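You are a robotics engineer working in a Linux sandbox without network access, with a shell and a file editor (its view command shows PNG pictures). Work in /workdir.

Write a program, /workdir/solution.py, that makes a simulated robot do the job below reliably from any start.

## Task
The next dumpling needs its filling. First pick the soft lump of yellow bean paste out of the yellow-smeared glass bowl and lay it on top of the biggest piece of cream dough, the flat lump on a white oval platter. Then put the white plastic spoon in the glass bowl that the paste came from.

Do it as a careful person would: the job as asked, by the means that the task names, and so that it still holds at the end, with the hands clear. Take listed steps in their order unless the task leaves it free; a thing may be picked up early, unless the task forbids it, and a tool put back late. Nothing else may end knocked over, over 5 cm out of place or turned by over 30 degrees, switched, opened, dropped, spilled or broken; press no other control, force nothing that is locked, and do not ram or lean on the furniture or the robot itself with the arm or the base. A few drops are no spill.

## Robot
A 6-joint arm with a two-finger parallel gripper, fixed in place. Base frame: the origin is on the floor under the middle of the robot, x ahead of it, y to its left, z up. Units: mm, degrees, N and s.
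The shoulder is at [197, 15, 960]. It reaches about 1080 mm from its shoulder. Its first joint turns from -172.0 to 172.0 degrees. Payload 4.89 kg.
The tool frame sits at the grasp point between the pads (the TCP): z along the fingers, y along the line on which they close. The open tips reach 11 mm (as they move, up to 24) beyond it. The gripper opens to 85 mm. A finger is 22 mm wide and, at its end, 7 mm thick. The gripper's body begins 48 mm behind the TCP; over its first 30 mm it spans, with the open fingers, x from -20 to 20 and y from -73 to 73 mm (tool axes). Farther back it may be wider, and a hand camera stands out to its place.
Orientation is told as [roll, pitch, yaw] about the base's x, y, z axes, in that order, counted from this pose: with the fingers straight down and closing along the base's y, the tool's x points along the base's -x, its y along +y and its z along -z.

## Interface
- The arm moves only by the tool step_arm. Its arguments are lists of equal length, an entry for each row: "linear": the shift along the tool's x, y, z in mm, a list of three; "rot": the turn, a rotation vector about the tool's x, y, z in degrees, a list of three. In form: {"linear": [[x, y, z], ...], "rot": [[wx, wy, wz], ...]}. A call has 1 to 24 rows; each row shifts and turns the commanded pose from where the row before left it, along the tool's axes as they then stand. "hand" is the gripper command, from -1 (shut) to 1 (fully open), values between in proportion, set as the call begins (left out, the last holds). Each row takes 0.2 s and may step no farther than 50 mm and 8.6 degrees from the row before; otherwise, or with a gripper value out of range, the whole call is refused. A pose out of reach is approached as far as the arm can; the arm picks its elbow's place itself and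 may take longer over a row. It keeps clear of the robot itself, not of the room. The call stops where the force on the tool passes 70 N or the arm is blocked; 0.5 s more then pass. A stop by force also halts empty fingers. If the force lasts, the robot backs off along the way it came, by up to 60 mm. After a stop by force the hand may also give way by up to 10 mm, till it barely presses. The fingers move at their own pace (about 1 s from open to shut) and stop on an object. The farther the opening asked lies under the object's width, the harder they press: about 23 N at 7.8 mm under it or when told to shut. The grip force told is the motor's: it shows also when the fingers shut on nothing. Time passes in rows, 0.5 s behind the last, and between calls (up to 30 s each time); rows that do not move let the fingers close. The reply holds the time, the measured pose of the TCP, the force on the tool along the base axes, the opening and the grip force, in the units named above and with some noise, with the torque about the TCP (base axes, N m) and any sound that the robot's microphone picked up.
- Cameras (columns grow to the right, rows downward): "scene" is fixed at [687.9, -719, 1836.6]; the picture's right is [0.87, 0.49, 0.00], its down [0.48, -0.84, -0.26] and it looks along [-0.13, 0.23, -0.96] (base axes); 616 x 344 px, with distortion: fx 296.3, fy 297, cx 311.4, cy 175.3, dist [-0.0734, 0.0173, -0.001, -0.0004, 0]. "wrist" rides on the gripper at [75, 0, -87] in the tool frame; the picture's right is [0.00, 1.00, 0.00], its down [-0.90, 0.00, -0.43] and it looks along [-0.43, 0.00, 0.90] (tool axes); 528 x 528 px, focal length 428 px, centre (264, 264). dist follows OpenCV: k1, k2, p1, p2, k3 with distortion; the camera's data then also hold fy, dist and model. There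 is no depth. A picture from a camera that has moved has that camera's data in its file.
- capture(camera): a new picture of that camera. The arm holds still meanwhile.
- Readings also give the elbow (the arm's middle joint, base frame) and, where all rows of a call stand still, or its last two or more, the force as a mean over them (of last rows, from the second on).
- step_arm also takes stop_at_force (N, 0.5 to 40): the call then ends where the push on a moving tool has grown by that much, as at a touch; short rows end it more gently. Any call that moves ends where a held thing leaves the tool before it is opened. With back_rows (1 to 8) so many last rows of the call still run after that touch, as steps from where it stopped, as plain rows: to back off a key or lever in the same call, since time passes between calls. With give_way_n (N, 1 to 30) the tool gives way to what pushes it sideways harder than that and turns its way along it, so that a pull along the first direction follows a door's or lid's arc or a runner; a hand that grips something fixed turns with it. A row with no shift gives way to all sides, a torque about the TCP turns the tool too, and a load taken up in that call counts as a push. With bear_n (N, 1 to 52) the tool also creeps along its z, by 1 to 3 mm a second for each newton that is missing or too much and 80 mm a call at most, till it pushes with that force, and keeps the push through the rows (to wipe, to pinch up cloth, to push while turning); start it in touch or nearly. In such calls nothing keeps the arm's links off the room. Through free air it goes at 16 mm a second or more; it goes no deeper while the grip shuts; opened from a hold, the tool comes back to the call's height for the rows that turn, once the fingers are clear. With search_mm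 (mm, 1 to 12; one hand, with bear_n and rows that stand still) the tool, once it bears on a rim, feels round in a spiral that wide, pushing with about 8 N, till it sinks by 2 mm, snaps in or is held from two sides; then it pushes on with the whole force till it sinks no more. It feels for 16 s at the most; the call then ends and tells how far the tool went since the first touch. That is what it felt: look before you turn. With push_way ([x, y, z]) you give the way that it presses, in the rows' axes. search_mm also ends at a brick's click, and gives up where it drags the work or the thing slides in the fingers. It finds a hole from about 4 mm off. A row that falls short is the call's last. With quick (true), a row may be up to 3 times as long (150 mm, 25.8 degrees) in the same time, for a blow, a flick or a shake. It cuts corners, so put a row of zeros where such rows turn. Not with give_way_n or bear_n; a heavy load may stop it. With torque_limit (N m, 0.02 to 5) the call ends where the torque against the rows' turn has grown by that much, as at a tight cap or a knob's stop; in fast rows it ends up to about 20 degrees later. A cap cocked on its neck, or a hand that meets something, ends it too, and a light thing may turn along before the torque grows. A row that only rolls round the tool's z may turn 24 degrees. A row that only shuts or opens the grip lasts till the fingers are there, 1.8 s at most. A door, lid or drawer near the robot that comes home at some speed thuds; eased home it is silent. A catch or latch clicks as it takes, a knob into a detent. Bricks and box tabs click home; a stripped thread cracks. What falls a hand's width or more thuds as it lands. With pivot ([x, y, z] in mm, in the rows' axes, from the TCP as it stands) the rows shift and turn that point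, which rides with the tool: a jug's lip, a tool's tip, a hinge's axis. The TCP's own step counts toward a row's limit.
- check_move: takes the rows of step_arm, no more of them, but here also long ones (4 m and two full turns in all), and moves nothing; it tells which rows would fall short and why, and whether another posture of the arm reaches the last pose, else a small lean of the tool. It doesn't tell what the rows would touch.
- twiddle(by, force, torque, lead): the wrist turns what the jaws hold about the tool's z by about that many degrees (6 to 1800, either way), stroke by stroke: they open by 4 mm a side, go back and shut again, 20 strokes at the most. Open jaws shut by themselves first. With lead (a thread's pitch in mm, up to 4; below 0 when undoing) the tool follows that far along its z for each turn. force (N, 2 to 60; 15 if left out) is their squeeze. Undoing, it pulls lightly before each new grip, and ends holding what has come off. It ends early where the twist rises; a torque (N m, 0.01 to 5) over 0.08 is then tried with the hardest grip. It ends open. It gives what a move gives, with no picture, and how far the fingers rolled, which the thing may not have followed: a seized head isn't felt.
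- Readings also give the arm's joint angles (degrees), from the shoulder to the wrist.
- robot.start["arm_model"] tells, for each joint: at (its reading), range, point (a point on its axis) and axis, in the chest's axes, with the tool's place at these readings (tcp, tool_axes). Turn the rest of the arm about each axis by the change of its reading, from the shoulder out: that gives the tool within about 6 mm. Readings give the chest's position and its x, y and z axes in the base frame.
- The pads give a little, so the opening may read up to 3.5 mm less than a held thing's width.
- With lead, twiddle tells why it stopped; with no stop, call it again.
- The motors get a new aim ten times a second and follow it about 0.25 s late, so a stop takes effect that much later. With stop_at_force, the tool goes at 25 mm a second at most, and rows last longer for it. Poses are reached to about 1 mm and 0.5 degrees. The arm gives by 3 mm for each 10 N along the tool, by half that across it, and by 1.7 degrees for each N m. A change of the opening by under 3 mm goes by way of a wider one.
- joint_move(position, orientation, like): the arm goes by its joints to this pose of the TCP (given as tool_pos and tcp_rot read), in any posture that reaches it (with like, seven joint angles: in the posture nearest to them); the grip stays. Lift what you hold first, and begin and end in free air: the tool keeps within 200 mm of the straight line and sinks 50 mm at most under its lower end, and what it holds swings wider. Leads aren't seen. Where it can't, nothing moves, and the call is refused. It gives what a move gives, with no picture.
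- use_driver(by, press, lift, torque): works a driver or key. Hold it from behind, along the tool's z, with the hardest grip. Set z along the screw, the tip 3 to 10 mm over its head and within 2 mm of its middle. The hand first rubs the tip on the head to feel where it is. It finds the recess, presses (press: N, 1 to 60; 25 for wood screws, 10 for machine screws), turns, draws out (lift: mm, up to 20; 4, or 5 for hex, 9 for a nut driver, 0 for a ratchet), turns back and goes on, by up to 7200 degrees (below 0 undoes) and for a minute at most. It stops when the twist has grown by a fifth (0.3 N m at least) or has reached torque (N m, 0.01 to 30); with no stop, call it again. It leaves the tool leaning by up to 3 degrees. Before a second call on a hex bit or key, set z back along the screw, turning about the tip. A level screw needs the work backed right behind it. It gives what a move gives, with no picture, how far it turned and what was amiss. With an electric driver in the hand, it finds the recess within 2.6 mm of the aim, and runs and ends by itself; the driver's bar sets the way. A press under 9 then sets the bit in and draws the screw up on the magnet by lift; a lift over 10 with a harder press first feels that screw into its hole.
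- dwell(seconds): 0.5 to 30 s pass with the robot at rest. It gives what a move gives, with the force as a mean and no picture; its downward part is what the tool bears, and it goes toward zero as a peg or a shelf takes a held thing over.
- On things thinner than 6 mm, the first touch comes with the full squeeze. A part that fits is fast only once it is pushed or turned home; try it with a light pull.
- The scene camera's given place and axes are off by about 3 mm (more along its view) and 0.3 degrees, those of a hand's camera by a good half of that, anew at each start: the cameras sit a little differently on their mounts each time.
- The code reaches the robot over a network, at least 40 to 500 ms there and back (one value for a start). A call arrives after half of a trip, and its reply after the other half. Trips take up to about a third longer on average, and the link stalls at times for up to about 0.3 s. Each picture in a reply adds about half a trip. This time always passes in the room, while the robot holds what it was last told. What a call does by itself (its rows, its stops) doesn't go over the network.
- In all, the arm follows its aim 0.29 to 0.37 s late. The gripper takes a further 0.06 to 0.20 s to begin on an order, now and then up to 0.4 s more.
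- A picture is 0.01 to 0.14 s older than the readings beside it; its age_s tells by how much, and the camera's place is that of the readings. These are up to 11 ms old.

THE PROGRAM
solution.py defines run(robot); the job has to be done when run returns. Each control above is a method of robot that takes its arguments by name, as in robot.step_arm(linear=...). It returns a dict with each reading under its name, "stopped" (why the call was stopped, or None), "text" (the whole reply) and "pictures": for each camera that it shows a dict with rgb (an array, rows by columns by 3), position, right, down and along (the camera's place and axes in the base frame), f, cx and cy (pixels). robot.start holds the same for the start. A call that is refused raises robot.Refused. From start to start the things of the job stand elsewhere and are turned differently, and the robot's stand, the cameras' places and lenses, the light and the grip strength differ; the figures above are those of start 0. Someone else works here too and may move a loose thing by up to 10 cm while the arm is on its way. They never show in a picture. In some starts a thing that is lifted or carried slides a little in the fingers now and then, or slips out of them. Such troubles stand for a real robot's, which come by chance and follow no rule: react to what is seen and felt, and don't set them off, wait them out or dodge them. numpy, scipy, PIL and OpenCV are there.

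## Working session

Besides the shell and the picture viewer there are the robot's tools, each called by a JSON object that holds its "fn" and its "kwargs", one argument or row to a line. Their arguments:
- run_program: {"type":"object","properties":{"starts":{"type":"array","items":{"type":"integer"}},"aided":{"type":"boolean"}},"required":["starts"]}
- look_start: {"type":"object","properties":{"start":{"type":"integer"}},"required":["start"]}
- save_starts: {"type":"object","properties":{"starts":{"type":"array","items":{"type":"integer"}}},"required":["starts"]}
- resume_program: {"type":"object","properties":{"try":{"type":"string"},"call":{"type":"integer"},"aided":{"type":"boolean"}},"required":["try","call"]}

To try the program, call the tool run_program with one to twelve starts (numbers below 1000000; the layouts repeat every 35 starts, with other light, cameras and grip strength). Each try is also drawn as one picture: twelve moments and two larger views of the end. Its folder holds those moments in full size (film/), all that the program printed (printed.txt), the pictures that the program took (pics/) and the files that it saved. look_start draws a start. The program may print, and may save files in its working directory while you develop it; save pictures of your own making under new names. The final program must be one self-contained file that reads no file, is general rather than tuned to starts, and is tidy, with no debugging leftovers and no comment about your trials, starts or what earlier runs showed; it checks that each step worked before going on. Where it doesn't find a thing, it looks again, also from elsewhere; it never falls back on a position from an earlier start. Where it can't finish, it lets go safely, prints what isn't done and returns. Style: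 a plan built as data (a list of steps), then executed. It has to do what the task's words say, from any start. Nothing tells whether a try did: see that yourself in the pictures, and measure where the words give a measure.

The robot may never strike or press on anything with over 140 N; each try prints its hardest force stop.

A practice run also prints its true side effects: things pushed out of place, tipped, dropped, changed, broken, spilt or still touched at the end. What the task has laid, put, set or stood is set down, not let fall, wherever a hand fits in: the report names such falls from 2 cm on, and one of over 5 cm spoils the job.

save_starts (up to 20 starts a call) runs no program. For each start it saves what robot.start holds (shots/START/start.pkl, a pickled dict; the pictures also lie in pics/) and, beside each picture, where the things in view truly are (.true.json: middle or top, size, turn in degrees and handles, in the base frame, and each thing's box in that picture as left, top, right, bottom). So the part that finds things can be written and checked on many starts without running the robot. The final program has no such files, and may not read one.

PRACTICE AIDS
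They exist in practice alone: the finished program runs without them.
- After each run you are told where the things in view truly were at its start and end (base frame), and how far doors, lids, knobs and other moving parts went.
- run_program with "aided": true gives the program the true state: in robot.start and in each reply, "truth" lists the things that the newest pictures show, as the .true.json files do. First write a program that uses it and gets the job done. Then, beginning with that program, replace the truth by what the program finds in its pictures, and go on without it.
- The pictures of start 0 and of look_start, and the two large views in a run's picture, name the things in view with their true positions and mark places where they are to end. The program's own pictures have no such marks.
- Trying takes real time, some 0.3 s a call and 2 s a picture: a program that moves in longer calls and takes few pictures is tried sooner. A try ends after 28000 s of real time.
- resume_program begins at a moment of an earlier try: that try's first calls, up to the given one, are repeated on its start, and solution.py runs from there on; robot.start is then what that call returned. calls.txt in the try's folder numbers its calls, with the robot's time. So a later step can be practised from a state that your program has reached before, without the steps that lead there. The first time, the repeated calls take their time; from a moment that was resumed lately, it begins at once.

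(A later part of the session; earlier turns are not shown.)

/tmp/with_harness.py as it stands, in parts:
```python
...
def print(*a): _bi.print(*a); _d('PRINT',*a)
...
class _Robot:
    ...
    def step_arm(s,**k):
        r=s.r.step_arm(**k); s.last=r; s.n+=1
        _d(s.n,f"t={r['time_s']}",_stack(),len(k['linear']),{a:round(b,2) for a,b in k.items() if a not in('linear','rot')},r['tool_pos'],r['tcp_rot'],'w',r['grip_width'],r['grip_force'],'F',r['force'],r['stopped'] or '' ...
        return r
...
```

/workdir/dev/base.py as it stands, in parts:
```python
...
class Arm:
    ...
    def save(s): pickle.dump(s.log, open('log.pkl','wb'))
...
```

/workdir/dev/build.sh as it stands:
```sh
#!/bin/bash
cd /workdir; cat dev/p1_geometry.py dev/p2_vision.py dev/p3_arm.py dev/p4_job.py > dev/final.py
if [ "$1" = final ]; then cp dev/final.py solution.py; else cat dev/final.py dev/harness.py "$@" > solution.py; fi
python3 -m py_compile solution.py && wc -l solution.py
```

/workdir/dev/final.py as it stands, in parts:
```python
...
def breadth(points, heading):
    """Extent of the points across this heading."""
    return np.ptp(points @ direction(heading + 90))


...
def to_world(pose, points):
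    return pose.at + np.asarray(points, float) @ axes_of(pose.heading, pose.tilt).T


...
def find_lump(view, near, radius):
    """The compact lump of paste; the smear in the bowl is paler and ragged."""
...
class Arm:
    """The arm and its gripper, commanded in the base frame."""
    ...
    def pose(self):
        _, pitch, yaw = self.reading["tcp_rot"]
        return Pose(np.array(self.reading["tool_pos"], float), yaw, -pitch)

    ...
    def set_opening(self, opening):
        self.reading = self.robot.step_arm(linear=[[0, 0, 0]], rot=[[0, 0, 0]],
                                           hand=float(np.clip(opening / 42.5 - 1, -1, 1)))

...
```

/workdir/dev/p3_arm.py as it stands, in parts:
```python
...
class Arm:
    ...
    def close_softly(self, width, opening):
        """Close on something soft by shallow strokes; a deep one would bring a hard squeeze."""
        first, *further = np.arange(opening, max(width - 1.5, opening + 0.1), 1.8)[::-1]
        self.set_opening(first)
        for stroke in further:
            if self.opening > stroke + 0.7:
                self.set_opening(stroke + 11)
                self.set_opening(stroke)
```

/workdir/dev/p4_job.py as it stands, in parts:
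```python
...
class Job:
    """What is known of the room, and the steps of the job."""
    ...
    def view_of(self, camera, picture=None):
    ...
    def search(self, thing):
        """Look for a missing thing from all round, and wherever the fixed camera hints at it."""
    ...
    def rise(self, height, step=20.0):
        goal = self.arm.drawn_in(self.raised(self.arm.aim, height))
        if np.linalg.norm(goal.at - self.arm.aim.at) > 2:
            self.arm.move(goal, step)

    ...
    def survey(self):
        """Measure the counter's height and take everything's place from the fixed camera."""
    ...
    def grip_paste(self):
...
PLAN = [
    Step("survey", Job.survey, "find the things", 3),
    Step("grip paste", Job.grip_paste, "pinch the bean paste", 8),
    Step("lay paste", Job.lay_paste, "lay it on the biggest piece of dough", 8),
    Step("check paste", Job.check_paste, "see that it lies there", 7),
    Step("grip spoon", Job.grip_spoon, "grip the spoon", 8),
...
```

View /tmp/b.png

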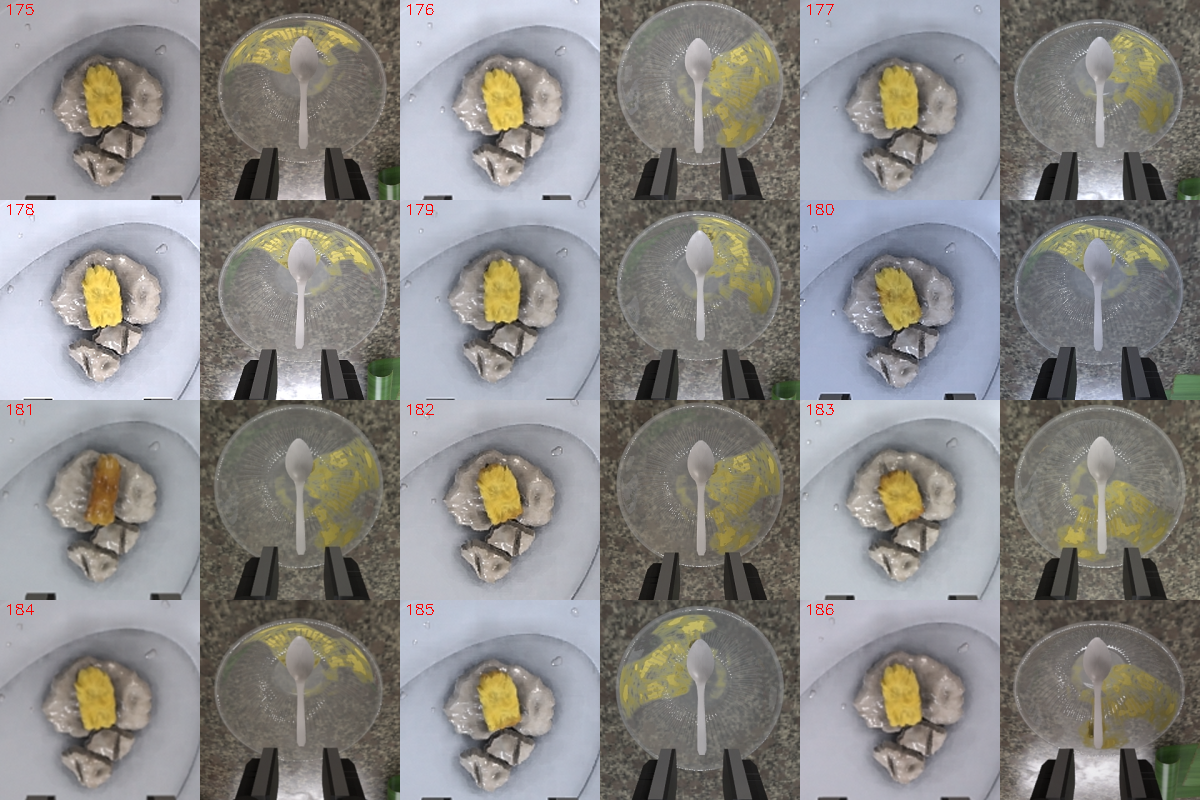

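View /tmp/a.png

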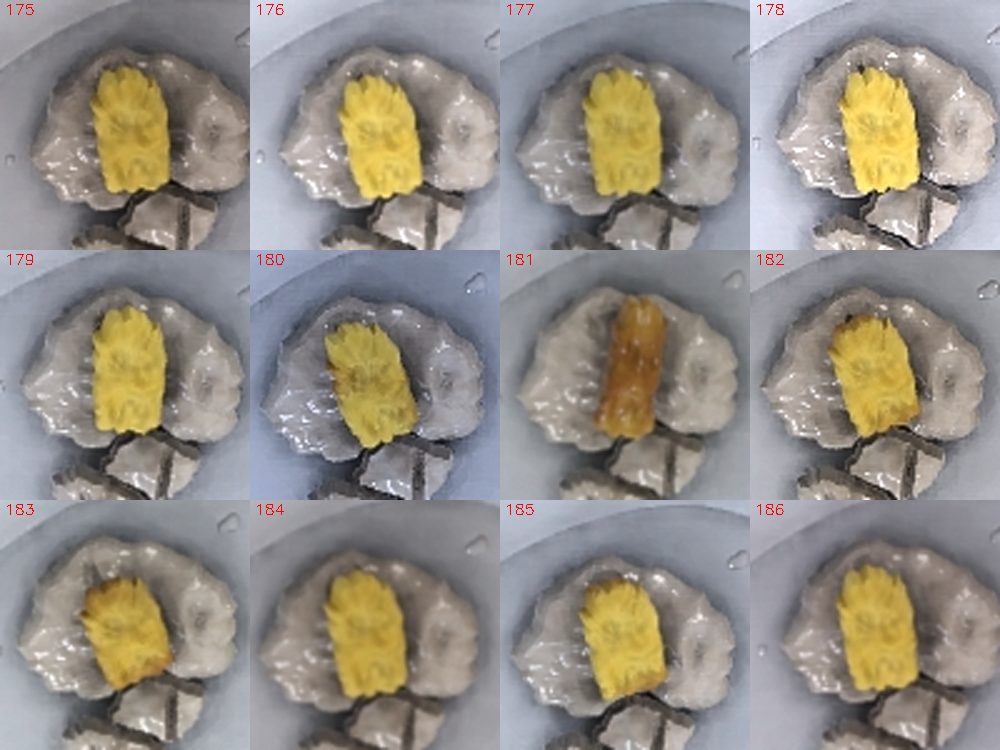

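```bash
cd /workdir; python3 - <<'E'
import glob,numpy as np,cv2,json
from PIL import Image
r='runs/089_start181/pics/'
out=[]
for n in ('010','015','023','027','029','032','037','045','047','050','059'):
    a=np.array(Image.open(r+n+'_wrist.png').convert('RGB'))[150:390,144:384]
    im=cv2.resize(a,(300,300),interpolation=cv2.INTER_CUBIC); cv2.putText(im,n,(4,14),0,0.5,(255,0,0),1); out.append(im)
out.append(np.zeros_like(out[0]))
Image.fromarray(np.vstack([np.hstack(out[i:i+4]) for i in range(0,12,4)])).save('/tmp/a.png')
print(open(r+'023_wrist.json').read()[:600])
E
head -20 runs/089_start181/calls.txt | tr '\n' ';'
```

```text
{"position": [620.3, -503.5, 989.1], "right": [0.7416, 0.6708, 0.0011], "down": [0.6054, -0.6701, 0.4294], "along": [0.2889, -0.3178, -0.9031], "f": 427.7, "cx": 264.0, "cy": 264.0, "age_s": 0.028}
1 5.1 s step_arm;2 5.3 s capture;3 7.8 s step_arm;4 8.0 s capture;5 16.7 s step_arm;6 16.8 s capture;7 18.9 s step_arm;8 19.0 s capture;9 21.3 s step_arm;10 23.2 s step_arm;11 26.5 s step_arm;12 26.8 s capture;13 30.4 s step_arm;14 33.1 s step_arm;15 34.6 s step_arm;16 36.5 s step_arm;17 39.4 s step_arm;18 39.6 s capture;19 41.7 s step_arm;20 43.4 s step_arm;
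```

View /tmp/a.png

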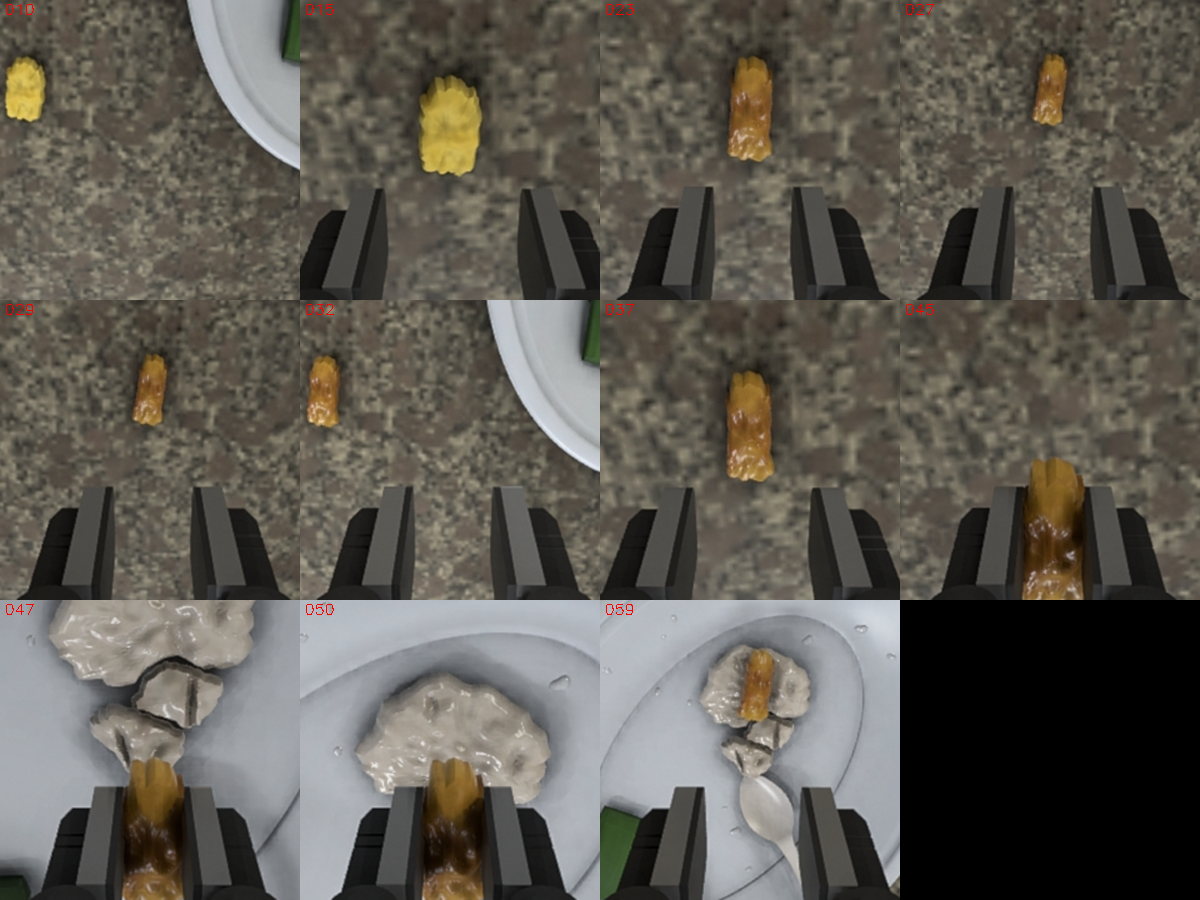

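```bash
cd /workdir; cat > /tmp/t65.py <<'E'
import glob,re,collections
rows=[]
for f in sorted(glob.glob('/workdir/runs/*/debug.txt')):
    L=open(f).read().split('\n'); first=True
    for i,l in enumerate(L):
        if 'close_softly/set_opening' in l and 'pinch' in l:
            if 'close_softly' in L[i-1]: continue
            m=re.search(r"t=([\d.]+).*'hand': (-?[\d.]+)\}.* w ([\d.]+) ([\d.]+) F (\[.*?\])",l)
            pt=re.search(r"t=([\d.]+).* w ([\d.]+)",L[i-1])
            ch=[x for x in L[:i] if x.strip().startswith('choose')][-1]
            c=re.search(r"\), ([\d.]+), ([\d.]+), 'counter'",ch)
            if not(m and pt and c): continue
            nxt=[x for x in L[i+1:i+4] if re.match(r'\d+ t=',x)]
            w2=re.search(r" w ([\d.]+) ([\d.]+)",nxt[0]) if nxt else None
            rows.append((f.split('/')[-2],first,float(c.group(1)),float(c.group(2)),(float(m.group(2))+1)*42.5,float(m.group(3)),float(m.group(4)),float(m.group(1))-float(pt.group(1)),w2 and float(w2.group(1)),m.group(5)))
            first=False
print(len(rows))
F=[r for r in rows if r[1] and r[2]<36]
print('first, across',len(F))
import numpy as np
d=np.array([r[5]-r[4] for r in F]); print(np.histogram(d,[-20,-4,-2,-1,-0.6,0.6,1,2,5]))
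for r in F:
    if abs(r[5]-r[4])>0.7 or r[6]>1.5: print(r[0],'open %.1f closed %.1f cmd %.1f -> w %.1f f %.1f dt %.1f next %s'%r[2:9],r[9])
E
python3 /tmp/t65.py
```

```text
271
first, across 37
(array([ 0,  2,  0,  0, 34,  1,  0,  0]), array([-20. ,  -4. ,  -2. ,  -1. ,  -0.6,   0.6,   1. ,   2. ,   5. ]))
077_start126 open 32.6 closed 18.6 cmd 18.7 -> w 16.5 f 0.7 dt 1.4 next 16.5 [0.5, 0.4, -0.1]
087_start165 open 34.1 closed 19.2 cmd 20.8 -> w 21.6 f 0.0 dt 1.5 next 30.4 [0.4, -1.0, -0.3]
087_start4 open 32.2 closed 18.7 cmd 18.7 -> w 16.3 f 0.4 dt 1.8 next 16.3 [-0.2, -0.6, 0.6]
```

```bash
cd /workdir; cat > /tmp/t66.py <<'E'
import glob,re,collections,numpy as np
rows=[]
for f in sorted(glob.glob('/workdir/runs/*/debug.txt')):
    L=open(f).read().split('\n'); n=0; prev=None
    for i,l in enumerate(L):
        m=re.search(r"^\d+ t=([\d.]+) (\S+) .* w ([\d.]+) ([\d.]+) F (\[.*?\])",l)
        if not m: continue
        h=re.search(r"'hand': (-?[\d.]+)",l)
        if h and prev:
            cmd=(float(h.group(1))+1)*42.5; w=float(m.group(3))
            if 9<cmd<prev[1]-3 and 'close' in m.group(2):
                n+=1; rows.append((f.split('/')[-2],n,prev[1],cmd,w,float(m.group(4)),float(m.group(1))-prev[0],m.group(5)))
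        prev=(float(m.group(1)),float(m.group(3)))
print(len(rows))
for name,F in (('first across',[r for r in rows if r[1]==1 and r[2]<36]),('first end-on',[r for r in rows if r[1]==1 and r[2]>=36]),('later',[r for r in rows if r[1]>1])):
    d=np.array([r[4]-r[3] for r in F]); print(name,len(F),np.histogram(d,[-20,-4,-2,-1,-0.6,0.6,1,2,15])[0])
    for r in F:
        if (r[4]-r[3]<-0.8 or r[5]>1.8): print('  ',r[0],'n%d from %.1f cmd %.1f -> w %.1f f %.1f dt %.1f'%r[1:7],r[7])
E
python3 /tmp/t66.py | cut -c1-130 | head -90
```

```text
1073
first across 82 [ 0  2  1  2 74  3  0  0]
   040_start25 n1 from 34.4 cmd 17.9 -> w 16.0 f 0.6 dt 1.6 [-0.5, 1.0, 0.0]
   077_start126 n1 from 33.4 cmd 18.7 -> w 16.5 f 0.7 dt 1.4 [0.5, 0.4, -0.1]
   087_start4 n1 from 32.3 cmd 18.7 -> w 16.3 f 0.4 dt 1.8 [-0.2, -0.6, 0.6]
first end-on 74 [ 0  1  0  0 66  7  0  0]
   069_start43 n1 from 46.2 cmd 32.7 -> w 30.6 f 0.4 dt 5.8 [0.0, 0.0, -1.0]
later 917 [  0  25  15  32 778  64   3   0]
   013_start12 n3 from 33.3 cmd 29.7 -> w 27.3 f 0.3 dt 1.2 [-0.5, -0.4, 0.8]
   014_start12 n4 from 34.5 cmd 31.0 -> w 29.1 f 0.3 dt 1.3 [0.5, -0.8, -0.3]
   016_start10 n5 from 32.5 cmd 29.3 -> w 28.3 f 0.6 dt 5.7 [-0.4, -0.5, -0.3]
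   016_start20 n4 from 35.4 cmd 31.4 -> w 29.1 f 0.0 dt 5.8 [0.0, -0.9, 0.1]
   016_start20 n9 from 28.4 cmd 25.1 -> w 23.3 f 0.5 dt 1.1 [-0.4, -0.1, 0.5]
   016_start44 n4 from 20.6 cmd 17.4 -> w 16.6 f 0.4 dt 1.1 [-0.2, -0.5, -0.4]
   016_start49 n4 from 31.9 cmd 28.5 -> w 26.1 f 0.1 dt 1.2 [0.4, 0.2, 1.2]
   016_start7 n4 from 32.6 cmd 28.9 -> w 26.3 f 0.6 dt 5.7 [-0.2, -1.0, -1.2]
   016_start8 n4 from 32.5 cmd 28.9 -> w 28.0 f 0.4 dt 1.0 [0.2, -0.4, 0.6]
   025_start10 n5 from 32.6 cmd 28.9 -> w 27.6 f 0.3 dt 1.3 [1.1, 0.3, 0.8]
   025_start20 n3 from 35.3 cmd 31.4 -> w 29.4 f 0.4 dt 5.7 [-1.3, -0.1, 0.5]
   025_start20 n4 from 28.3 cmd 25.1 -> w 22.3 f 0.5 dt 1.2 [-0.2, -0.7, 1.0]
   026_start13 n3 from 20.9 cmd 17.9 -> w 16.7 f 0.4 dt 1.2 [0.0, -0.4, 0.7]
   026_start22 n4 from 20.9 cmd 17.9 -> w 16.9 f 0.1 dt 1.2 [-0.9, -0.3, 0.4]
   026_start23 n3 from 21.3 cmd 17.9 -> w 17.0 f 0.8 dt 1.1 [-0.3, 0.9, 0.5]
   026_start6 n3 from 20.8 cmd 17.4 -> w 16.3 f 0.2 dt 1.2 [-0.2, 0.3, 0.4]
   027_start25 n7 from 17.0 cmd 13.6 -> w 12.0 f 0.7 dt 1.4 [0.2, -0.8, 1.2]
   027_start26 n7 from 17.7 cmd 14.4 -> w 13.3 f 1.1 dt 1.1 [0.4, -0.3, 0.1]
   027_start29 n4 from 20.5 cmd 17.4 -> w 16.6 f 0.7 dt 1.2 [0.7, 0.1, 0.5]
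   027_start31 n3 from 21.4 cmd 17.4 -> w 15.5 f 0.4 dt 1.3 [-0.1, 0.6, 0.6]
   027_start31 n7 from 35.6 cmd 31.4 -> w 28.7 f 0.3 dt 1.2 [0.8, 0.4, 0.6]
   027_start31 n8 from 28.7 cmd 25.1 -> w 22.8 f 0.8 dt 1.2 [0.0, -0.7, -1.1]
   044_start25 n3 from 44.4 cmd 31.0 -> w 30.2 f 0.0 dt 1.4 [0.6, 0.2, 0.3]
   044_start25 n4 from 40.5 cmd 28.9 -> w 26.7 f 0.2 dt 1.6 [-0.6, 0.1, -0.1]
   044_start25 n8 from 33.2 cmd 21.7 -> w 20.1 f 0.2 dt 1.4 [1.2, 1.0, 1.0]
   045_start10 n2 from 44.5 cmd 32.7 -> w 30.4 f 0.4 dt 1.2 [-0.6, 0.4, 0.1]
   045_start10 n3 from 42.5 cmd 31.0 -> w 28.3 f 0.7 dt 1.2 [-0.4, -0.5, -0.3]
   045_start20 n5 from 36.3 cmd 25.1 -> w 22.4 f 0.8 dt 1.4 [0.4, -0.7, -0.8]
   047_start7 n5 from 38.1 cmd 27.2 -> w 25.6 f 0.2 dt 1.2 [0.0, 1.0, -0.2]
   048_start20 n3 from 40.4 cmd 28.9 -> w 26.2 f 0.6 dt 5.8 [0.1, 0.5, -0.1]
   049_start55 n3 from 40.5 cmd 28.9 -> w 27.8 f 0.0 dt 1.7 [0.3, 0.0, -0.7]
   049_start90 n4 from 38.5 cmd 27.2 -> w 26.4 f 1.1 dt 1.6 [-0.5, 0.4, -0.9]
   050_start14 n2 from 43.4 cmd 31.9 -> w 31.0 f 0.3 dt 1.4 [-0.1, 0.6, -1.1]
   061_start126 n9 from 32.6 cmd 19.1 -> w 16.6 f 0.8 dt 1.2 [-0.3, 0.3, -0.1]
   063_start15 n2 from 44.4 cmd 32.7 -> w 30.1 f 0.3 dt 1.9 [0.3, -0.4, -0.1]
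   064_start24 n4 from 32.5 cmd 19.1 -> w 17.7 f 0.4 dt 1.5 [0.8, 0.3, 0.1]
   069_start12 n2 from 42.3 cmd 30.6 -> w 29.4 f 0.1 dt 1.3 [0.5, -0.2, 0.6]
   069_start12 n21 from 37.3 cmd 25.9 -> w 23.6 f 0.3 dt 1.2 [0.2, -0.1, -0.2]
   069_start12 n22 from 33.8 cmd 22.1 -> w 19.6 f 0.4 dt 1.7 [-0.1, 0.3, -0.6]
   076_start1 n6 from 35.3 cmd 24.7 -> w 23.7 f 0.1 dt 1.3 [-0.5, 1.0, -0.7]
   076_start1 n13 from 41.1 cmd 27.6 -> w 25.3 f 0.4 dt 5.7 [-0.7, -0.5, 1.0]
   076_start3 n6 from 27.7 cmd 16.6 -> w 15.2 f 0.6 dt 1.2 [0.1, -0.4, 0.2]
   076_start4 n8 from 25.7 cmd 14.0 -> w 11.9 f 0.8 dt 1.8 [-0.3, 0.6, 0.5]
   076_start4 n11 from 45.2 cmd 33.6 -> w 31.3 f 0.7 dt 1.8 [1.2, -0.2, -0.7]
   076_start6 n21 from 29.3 cmd 17.9 -> w 15.8 f 0.2 dt 1.4 [0.0, -0.8, 0.2]
   077_start121 n9 from 33.1 cmd 18.7 -> w 16.5 f 0.6 dt 1.5 [0.7, -0.5, 0.6]
   078_start2 n25 from 31.8 cmd 20.0 -> w 17.9 f 0.6 dt 5.7 [0.0, -0.4, 0.8]
   079_start1 n12 from 27.2 cmd 15.7 -> w 12.9 f 0.8 dt 1.5 [0.4, -0.8, 0.2]
   079_start16 n21 from 30.0 cmd 18.7 -> w 17.9 f 0.0 dt 1.4 [0.2, 0.8, -0.5]
   079_start17 n5 from 34.9 cmd 23.4 -> w 21.1 f 0.3 dt 1.5 [0.3, 0.1, 0.8]
```

```bash
cd /workdir; cat > dev/crush.py <<'E'

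# practice only: squeeze hard on purpose
del PLAN[4:]
def _cs(self,width,opening):
    self.set_opening(CRUSH[int(abs(self.robot.start['tool_pos'][0])*10)%len(CRUSH)]); print('crush',self.opening,self.reading['grip_force'])
Arm.close_softly=_cs
CRUSH=[0]
PLAN[1]=PLAN[1]._replace(tries=1);PLAN[2]=PLAN[2]._replace(tries=1);PLAN[3]=PLAN[3]._replace(tries=1)
E
dev/build.sh dev/crush.py
```

```text
1289 solution.py
```

{"fn": "run_program", "kwargs": {
  "starts": [6],
  "aided": true
}}

```text
start 6: the program ran to its end; ended at 38 s after 19 calls; force stops 0; side effects: paste is still touched; picture: runs/090_start6/film.png
truly, at the start (base frame, mm): bean paste lump middle [671.0, -560.0, 805.0]; dough lump middle [677.0, -277.0, 810.0]; plastic spoon middle [788.0, -298.0, 823.0], turned -174.0 degrees; glass paste bowl middle [541.0, -689.0, 832.0], turned -142.0 degrees; dinner plate middle [297.0, -820.0, 812.0], turned -135.0 degrees; tongs middle [135.0, -962.0, 815.0], turned -43.0 degrees
truly, at the end (base frame, mm): bean paste lump middle [670.0, -560.0, 924.0]; dough lump middle [677.0, -277.0, 810.0]; plastic spoon middle [788.0, -298.0, 823.0], turned -174.0 degrees; glass paste bowl middle [541.0, -689.0, 832.0], turned -142.0 degrees; untied leaf parcel middle [739.0, -410.0, 811.0]; untied leaf parcel middle [771.0, -380.0, 810.0]; oval platter middle [723.0, -323.0, 818.0], turned -150.0 degrees; glass oil bowl middle [921.0, -579.0, 832.0], turned -135.0 degrees; dough piece middle [713.0, -298.0, 811.0]; dough piece middle [706.0, -280.0, 811.0]; leaf shred middle [978.0, -546.0, 801.0]; rice bowl middle [978.0, -452.0, 826.0], turned -135.0 degrees; banana leaf middle [974.0, -712.0, 801.0]; banana leaf middle [992.0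, -726.0, 808.0]
truly, parts that move: top island drawer unit drawer slides from 0 (shut) to 475 (open) mm: 0 at the start, 0 to 0 on the way, 0 at the end
crush 0.9 31.1
lay paste: the bean paste is not in the hand
Not done: see that it lies there
```

```bash
cd /workdir; cat > /tmp/t67.py <<'E'
import glob,re,collections,numpy as np
rows=[]
for f in sorted(glob.glob('/workdir/runs/*/debug.txt')):
    L=open(f).read().split('\n'); prev=None
    for i,l in enumerate(L):
        m=re.search(r"^\d+ t=([\d.]+) (\S+) .* w ([\d.]+) ([\d.]+) F (\[.*?\])",l)
        if not m: continue
        h=re.search(r"'hand': (-?[\d.]+)",l)
        if h and prev:
            cmd=(float(h.group(1))+1)*42.5; w=float(m.group(3))
            if cmd>9: rows.append((m.group(2).split('/')[-2] if '/' in m.group(2) else '',cmd<prev[1],prev[1],cmd,w,float(m.group(1))-prev[0]))
        prev=(float(m.group(1)),float(m.group(3)))
G=collections.defaultdict(list)
for r in rows: G[r[0],r[1]].append(r[4]-r[3])
for k,d in G.items():
    if len(d)>15: print(k,len(d),np.histogram(d,[-20,-3,-2,-1,-0.6,0.6,1,2,3,15])[0])
E
python3 /tmp/t67.py
cat > solution.py <<'E'
import numpy as np
def run(robot):
    Z=dict(linear=[[0,0,0]],rot=[[0,0,0]]); out=[]
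    for k in range(120):
        a=robot.step_arm(hand=32/42.5-1,**Z); b=robot.step_arm(hand=18.8/42.5-1,**Z)
        out.append((a['grip_width']-32,b['grip_width']-18.8,b['time_s']-a['time_s']))
    o=np.array(out)
    for k in (0,1): print(np.histogram(o[:,k],[-20,-3,-2,-1,-0.6,0.6,1,2,3,15])[0])
    print([(round(x,1),round(t,1)) for _,x,t in out if abs(x)>0.6]); print(np.histogram(o[:,2],8))
E
```

```text
('close_softly', True) 1116 [  0  28  23  37 951  74   3   0   0]
('release', False) 269 [  0   0   0  13 249   7   0   0   0]
('hover', True) 244 [  0   0   0   6 206  31   1   0   0]
('hover', False) 307 [  0   0   1   9 275  19   1   0   2]
('locate', False) 44 [ 0  0  0  0 41  3  0  0  0]
('locate', True) 17 [ 0  0  0  0 16  1  0  0  0]
('close_softly', False) 492 [  0   0   0  13 439  40   0   0   0]
('', False) 129 [  0   0   0   5 119   5   0   0   0]
```

{"fn": "run_program", "kwargs": {
  "starts": [6],
  "aided": true
}}

```text
start 6: the program ran to its end; ended at 320 s after 240 calls; force stops 0; side effects: none; picture: runs/091_start6/film.png
truly, at the start (base frame, mm): bean paste lump middle [671.0, -560.0, 805.0]; dough lump middle [677.0, -277.0, 810.0]; plastic spoon middle [788.0, -298.0, 823.0], turned -174.0 degrees; glass paste bowl middle [541.0, -689.0, 832.0], turned -142.0 degrees; dinner plate middle [297.0, -820.0, 812.0], turned -135.0 degrees; tongs middle [135.0, -962.0, 815.0], turned -43.0 degrees
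truly, at the end (base frame, mm): bean paste lump middle [671.0, -560.0, 805.0]; dough lump middle [677.0, -277.0, 810.0]; plastic spoon middle [788.0, -298.0, 823.0], turned -174.0 degrees; glass paste bowl middle [541.0, -689.0, 832.0], turned -142.0 degrees; dinner plate middle [297.0, -820.0, 812.0], turned -135.0 degrees; tongs middle [135.0, -962.0, 815.0], turned -43.0 degrees
[  0   0   0   0 100  20   0   0   0]
[  0   0   0   0 112   8   0   0   0]
[(0.7, 1.3), (0.7, 1.3), (0.7, 1.4), (0.7, 1.5), (0.7, 1.4), (0.7, 1.5), (0.7, 1.4), (0.7, 1.3)]
(array([ 3, 18, 19,  3,  9, 18, 42,  8]), array([1.1 , 1.15, 1.2 , 1.25, 1.3 , 1.35, 1.4 , 1.45, 1.5 ]))
```

```bash
cd /workdir; cat > dev/hazard.py <<'E'

# practice only: overshoot against stroke depth
class _End(Exception): pass
def _cs(self,width,opening):
    out=[]; job=self.job
    for depth in (1.2,1.6,2.0,2.4,2.8,3.2,3.6,4.0):
        s='%.1f:'%depth; ws=[]
        for k in range(12):
            self.set_opening(width+6); t=self.reading['time_s']
            self.set_opening(width-depth); d=self.opening-(width-depth); dt=self.reading['time_s']-t; ws.append(d)
            s+='.' if d>-0.8 and dt<1.7 else '(%.1f %.1fs)'%(d,dt)
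            if d<-0.8: break
        self.set_opening(width+6); v=job.view_of('wrist'); l=find_lump(v,to_world(self.pose,[0,0,20]),25)
        s+=' m%.1f w%s'%(np.median(ws),l and round(breadth(l.outline,self.pose.heading),1)); out.append(s)
        if d<-0.8 and depth>2.5: break
    print('width %.1f\n  '%width+'\n  '.join(out)); raise _End
Arm.close_softly=_cs
def run(robot):
    job=Job(_Robot(robot)); job.arm.job=job; job.survey()
    try: job.grip_paste()
    except _End: job.rise(60)
E
dev/build.sh dev/hazard.py
```

```text
1302 solution.py
```

{"fn": "run_program", "kwargs": {
  "starts": [6,0,3,4],
  "aided": true
}}

```text
start 6: the program ran to its end; ended at 289 s after 224 calls; force stops 0; side effects: none; picture: runs/092_start6/film.png
truly, at the start (base frame, mm): bean paste lump middle [671.0, -560.0, 805.0]; dough lump middle [677.0, -277.0, 810.0]; plastic spoon middle [788.0, -298.0, 823.0], turned -174.0 degrees; glass paste bowl middle [541.0, -689.0, 832.0], turned -142.0 degrees; dinner plate middle [297.0, -820.0, 812.0], turned -135.0 degrees; tongs middle [135.0, -962.0, 815.0], turned -43.0 degrees
truly, at the end (base frame, mm): bean paste lump middle [670.0, -561.0, 806.0]; dough lump middle [677.0, -277.0, 810.0]; plastic spoon middle [788.0, -298.0, 823.0], turned -174.0 degrees; glass paste bowl middle [541.0, -689.0, 832.0], turned -142.0 degrees; untied leaf parcel middle [739.0, -410.0, 811.0]; untied leaf parcel middle [771.0, -380.0, 810.0]; oval platter middle [723.0, -323.0, 818.0], turned -150.0 degrees; glass oil bowl middle [921.0, -579.0, 832.0], turned -135.0 degrees; dough piece middle [713.0, -298.0, 811.0]; dough piece middle [706.0, -280.0, 811.0]; leaf shred middle [978.0, -546.0, 801.0];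 rice bowl middle [978.0, -452.0, 826.0], turned -135.0 degrees; banana leaf middle [974.0, -712.0, 801.0]; banana leaf middle [992.0, -726.0, 808.0]
truly, parts that move: top island drawer unit drawer slides from 0 (shut) to 475 (open) mm: 0 at the start, 0 to 0 on the way, 0 at the end
width 21.3
  1.2:............ m-0.1 w20.9
  1.6:............ m0.1 w20.9
  2.0:............ m0.3 w20.7
  2.4:............ m-0.0 w20.5
  2.8:(0.1 1.9s)........... m-0.1 w15.4
  3.2:............ m0.3 w15.5
  3.6:............ m-0.6 w15.5
  4.0:............ m-0.2 w15.4

start 0: the program ran to its end; ended at 294 s after 208 calls; force stops 0; side effects: none; picture: runs/092_start0/film.png
truly, at the start (base frame, mm): bean paste lump middle [671.0, -560.0, 805.0]; dough lump middle [677.0, -277.0, 810.0]; plastic spoon middle [788.0, -298.0, 823.0], turned -174.0 degrees; glass paste bowl middle [624.0, -753.0, 832.0], turned -28.0 degrees; leaf shred middle [512.0, -459.0, 801.0]; leaf shred middle [518.0, -468.0, 801.0]
truly, at the end (base frame, mm): bean paste lump middle [670.0, -560.0, 806.0]; dough lump middle [677.0, -277.0, 810.0]; plastic spoon middle [788.0, -298.0, 823.0], turned -174.0 degrees; glass paste bowl middle [624.0, -753.0, 832.0], turned -28.0 degrees; untied leaf parcel middle [739.0, -410.0, 811.0]; untied leaf parcel middle [771.0, -380.0, 810.0]; oval platter middle [723.0, -323.0, 818.0], turned -151.0 degrees; glass oil bowl middle [921.0, -579.0, 832.0], turned -135.0 degrees; dough piece middle [713.0, -298.0, 811.0]; dough piece middle [706.0, -280.0, 811.0]; leaf shred middle [978.0, -546.0, 801.0]; rice bowl middle [978.0, -452.0, 826.0], turned -135.0 degrees; banana leaf middle [974.0, -712.0, 801.0]; banana leaf middle [992.0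, -726.0, 808.0]
truly, parts that move: top island drawer unit drawer slides from 0 (shut) to 475 (open) mm: 0 at the start, 0 to 0 on the way, 0 at the end
width 21.4
  1.2:............ m0.2 w21.2
  1.6:............ m0.1 w21.0
  2.0:............ m0.1 w21.0
  2.4:............ m0.2 w20.6
  2.8:........(0.3 1.9s)... m0.2 w15.7
  3.2:............ m-0.1 w15.6
  3.6:............ m0.3 w15.6
  4.0:...(-0.9 1.3s) m-0.7 w15.5

start 3: the program ran to its end; ended at 247 s after 194 calls; force stops 0; side effects: none; picture: runs/092_start3/film.png
truly, at the start (base frame, mm): bean paste lump middle [706.0, -524.0, 805.0]; dough lump middle [712.0, -242.0, 810.0]; plastic spoon middle [824.0, -263.0, 823.0], turned -174.0 degrees; glass paste bowl middle [678.0, -727.0, 832.0], turned -45.0 degrees
truly, at the end (base frame, mm): bean paste lump middle [705.0, -525.0, 805.0]; dough lump middle [712.0, -242.0, 810.0]; plastic spoon middle [824.0, -263.0, 823.0], turned -174.0 degrees; glass paste bowl middle [678.0, -727.0, 832.0], turned -45.0 degrees; untied leaf parcel middle [775.0, -374.0, 811.0]; untied leaf parcel middle [806.0, -345.0, 810.0]; oval platter middle [758.0, -288.0, 818.0], turned -150.0 degrees; glass oil bowl middle [956.0, -544.0, 832.0], turned -135.0 degrees; dough piece middle [749.0, -263.0, 811.0]; dough piece middle [741.0, -245.0, 811.0]; rice bowl middle [1013.0, -417.0, 826.0], turned -135.0 degrees; second island drawer unit drawer middle [726.0, -496.0, 551.0], slid to 0.0 (shut 0.0, open 475.0); banana leaf middle [1009.0, -677.0, 801.0]; banana leaf middle [1028.0, -691.0, 808.0]
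truly, parts that move: top island drawer unit drawer slides from 0 (shut) to 475 (open) mm: 0 at the start, 0 to 0 on the way, 0 at the end; second island drawer unit drawer slides from 0 (shut) to 475 (open) mm: 0 at the start, 0 to 0 on the way, 0 at the end; third island drawer unit drawer slides from 0 (shut) to 475 (open) mm: 0 at the start, 0 to 0 on the way, 0 at the end
width 21.5
  1.2:......(-0.0 1.8s)..(0.2 1.8s).. m-0.1 w20.9
  1.6:............ m-0.2 w20.7
  2.0:............ m-0.1 w20.7
  2.4:............ m-0.0 w20.4
  2.8:............ m0.1 w20.2
  3.2:.....(0.1 5.8s)...... m0.1 w20.0
  3.6:(-0.1 5.7s)........(-2.4 1.5s) m0.2 w18.4

start 4: the program ran to its end; ended at 342 s after 224 calls; force stops 0; side effects: none; picture: runs/092_start4/film.png
truly, at the start (base frame, mm): bean paste lump middle [741.0, -489.0, 805.0]; dough lump middle [748.0, -207.0, 810.0]; plastic spoon middle [859.0, -227.0, 823.0], turned -174.0 degrees; glass paste bowl middle [677.0, -679.0, 832.0], turned -88.0 degrees; leaf shred middle [583.0, -388.0, 801.0]; leaf shred middle [588.0, -397.0, 801.0]; dinner plate middle [368.0, -749.0, 812.0], turned -135.0 degrees
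truly, at the end (base frame, mm): bean paste lump middle [742.0, -488.0, 805.0]; dough lump middle [748.0, -207.0, 810.0]; plastic spoon middle [859.0, -227.0, 823.0], turned -174.0 degrees; glass paste bowl middle [677.0, -679.0, 832.0], turned -88.0 degrees; untied leaf parcel middle [810.0, -339.0, 811.0]; untied leaf parcel middle [842.0, -309.0, 810.0]; glass oil bowl middle [992.0, -508.0, 832.0], turned -135.0 degrees; oval platter middle [793.0, -252.0, 818.0], turned -150.0 degrees; dough piece middle [784.0, -228.0, 811.0]; dough piece middle [776.0, -209.0, 811.0]; leaf shred middle [1049.0, -475.0, 801.0]; rice bowl middle [1049.0, -381.0, 826.0], turned -135.0 degrees; banana leaf middle [1045.0, -641.0, 801.0]; banana leaf middle [1063.0, -655.0, 808.0]
truly, parts that move: top island drawer unit drawer slides from 0 (shut) to 475 (open) mm: 0 at the start, 0 to 0 on the way, 0 at the end
width 21.2
  1.2:....(-0.2 2.0s)...(-0.3 2.0s)..(0.5 2.1s) m-0.3 w20.9
  1.6:............ m0.2 w20.9
  2.0:............ m0.2 w20.9
  2.4:..(0.3 6.0s)......... m0.1 w20.9
  2.8:.........(0.3 6.0s).. m0.2 w20.6
  3.2:............ m0.2 w20.6
  3.6:............ m0.2 w20.6
  4.0:....(0.4 6.0s)....... m0.0 w19.9
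```

```bash
cd /workdir; grep -l "^w1[0-9]\.[0-9] " runs/*/printed.txt | while read f; do echo "$(echo $f | cut -d/ -f2): $(head -c 330 $f | sed 's/STUCK [^|]*/S/g; s/ | / /g; s/w//g')"; done | tail -32
```

```text
077_start121: 18.9 18.7 18.9 18.7 S| 19.2 19.3 16.5 18.2 LOST 18.3 18.4 LOST S| 19.0 18.9 18.9 18.9
077_start126: 16.5 18.6 LOST 18.0 LOST the bean paste is no
077_start140: 18.7 18.7 18.6 S| 18.9 18.7 18.6 19.0 19.4 19.3 18.9 18.5 18.2 18.3 S| 18.4
077_start3: 18.7 18.9 19.3 19.0 18.8 18.5 19.0 19.1 19.1 18.3 18.6 18.4 18.6 18.6
077_start4: 18.2 18.4 18.2 18.4 18.7 18.9 18.9 18.9 18.6 18.7 18.8 18.6 19.4 19.1
077_start9: 18.9 18.7 19.0 18.9 19.0 19.0 19.1 18.4 18.2 18.5 18.4 18.7 18.9 19.1
087_start165: 19.2 tilt-0: 0.7 1.7 seen [0.9 1.6] 2.7 seen [2. 1.] LOST
087_start169: 18.9 tilt-0: 0.7 1.7 2.7 S| 0.7 LOST
087_start4: 18.7 tilt-0: 0.7 S| LOST
```

```bash
cd /workdir; python3 - <<'E'
p='dev/p3_arm.py'
s=open(p).read()
old='''        first, *further = np.arange(opening, max(width - 1.5, opening + 0.1), 1.8)[::-1]
        self.set_opening(first)
        for stroke in further:
            if self.opening > stroke + 0.7:
'''
new='''        coarse = np.arange(opening + 0.8, max(width - 1.2, opening + 0.9), 1.8)[::-1]
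        first, *further = *coarse, opening + 0.4, opening
        self.set_opening(first)
        for stroke in further:
            if self.opening > stroke - 0.4:
'''
assert old in s
open(p,'w').write(s.replace(old,new))
E
dev/build.sh dev/pasteonly.py; cat > /tmp/t68.py <<'E'
import glob,re,sys
for f in sorted(glob.glob('/workdir/runs/'+sys.argv[1]+'_*/debug.txt')):
    L=open(f).read().split('\n'); prev=None; out=[]
    for l in L:
        m=re.search(r"^\d+ t=([\d.]+) (\S+) .* w ([\d.]+) ([\d.]+) F",l)
        if l.startswith('PRINT') and 'Done' not in l: out.append('['+l[6:50]+']')
        if not m: continue
        h=re.search(r"'hand': (-?[\d.]+)",l)
        if h and prev and 'close_softly' in m.group(2):
            cmd=(float(h.group(1))+1)*42.5; w=float(m.group(3))
            if cmd<prev[1]-3: out.append('%.1f>%.1f'%(cmd,w)+('!' if w-cmd<-0.9 else '')+('(%.1fs)'%(float(m.group(1))-prev[0]) if float(m.group(1))-prev[0]>1.75 else ''))
        if 'release/set_opening' in m.group(2): out.append('|')
        prev=(float(m.group(1)),float(m.group(3)))
    print(f.split('/')[-2],' '.join(out))
E
```

```text
1283 solution.py
```

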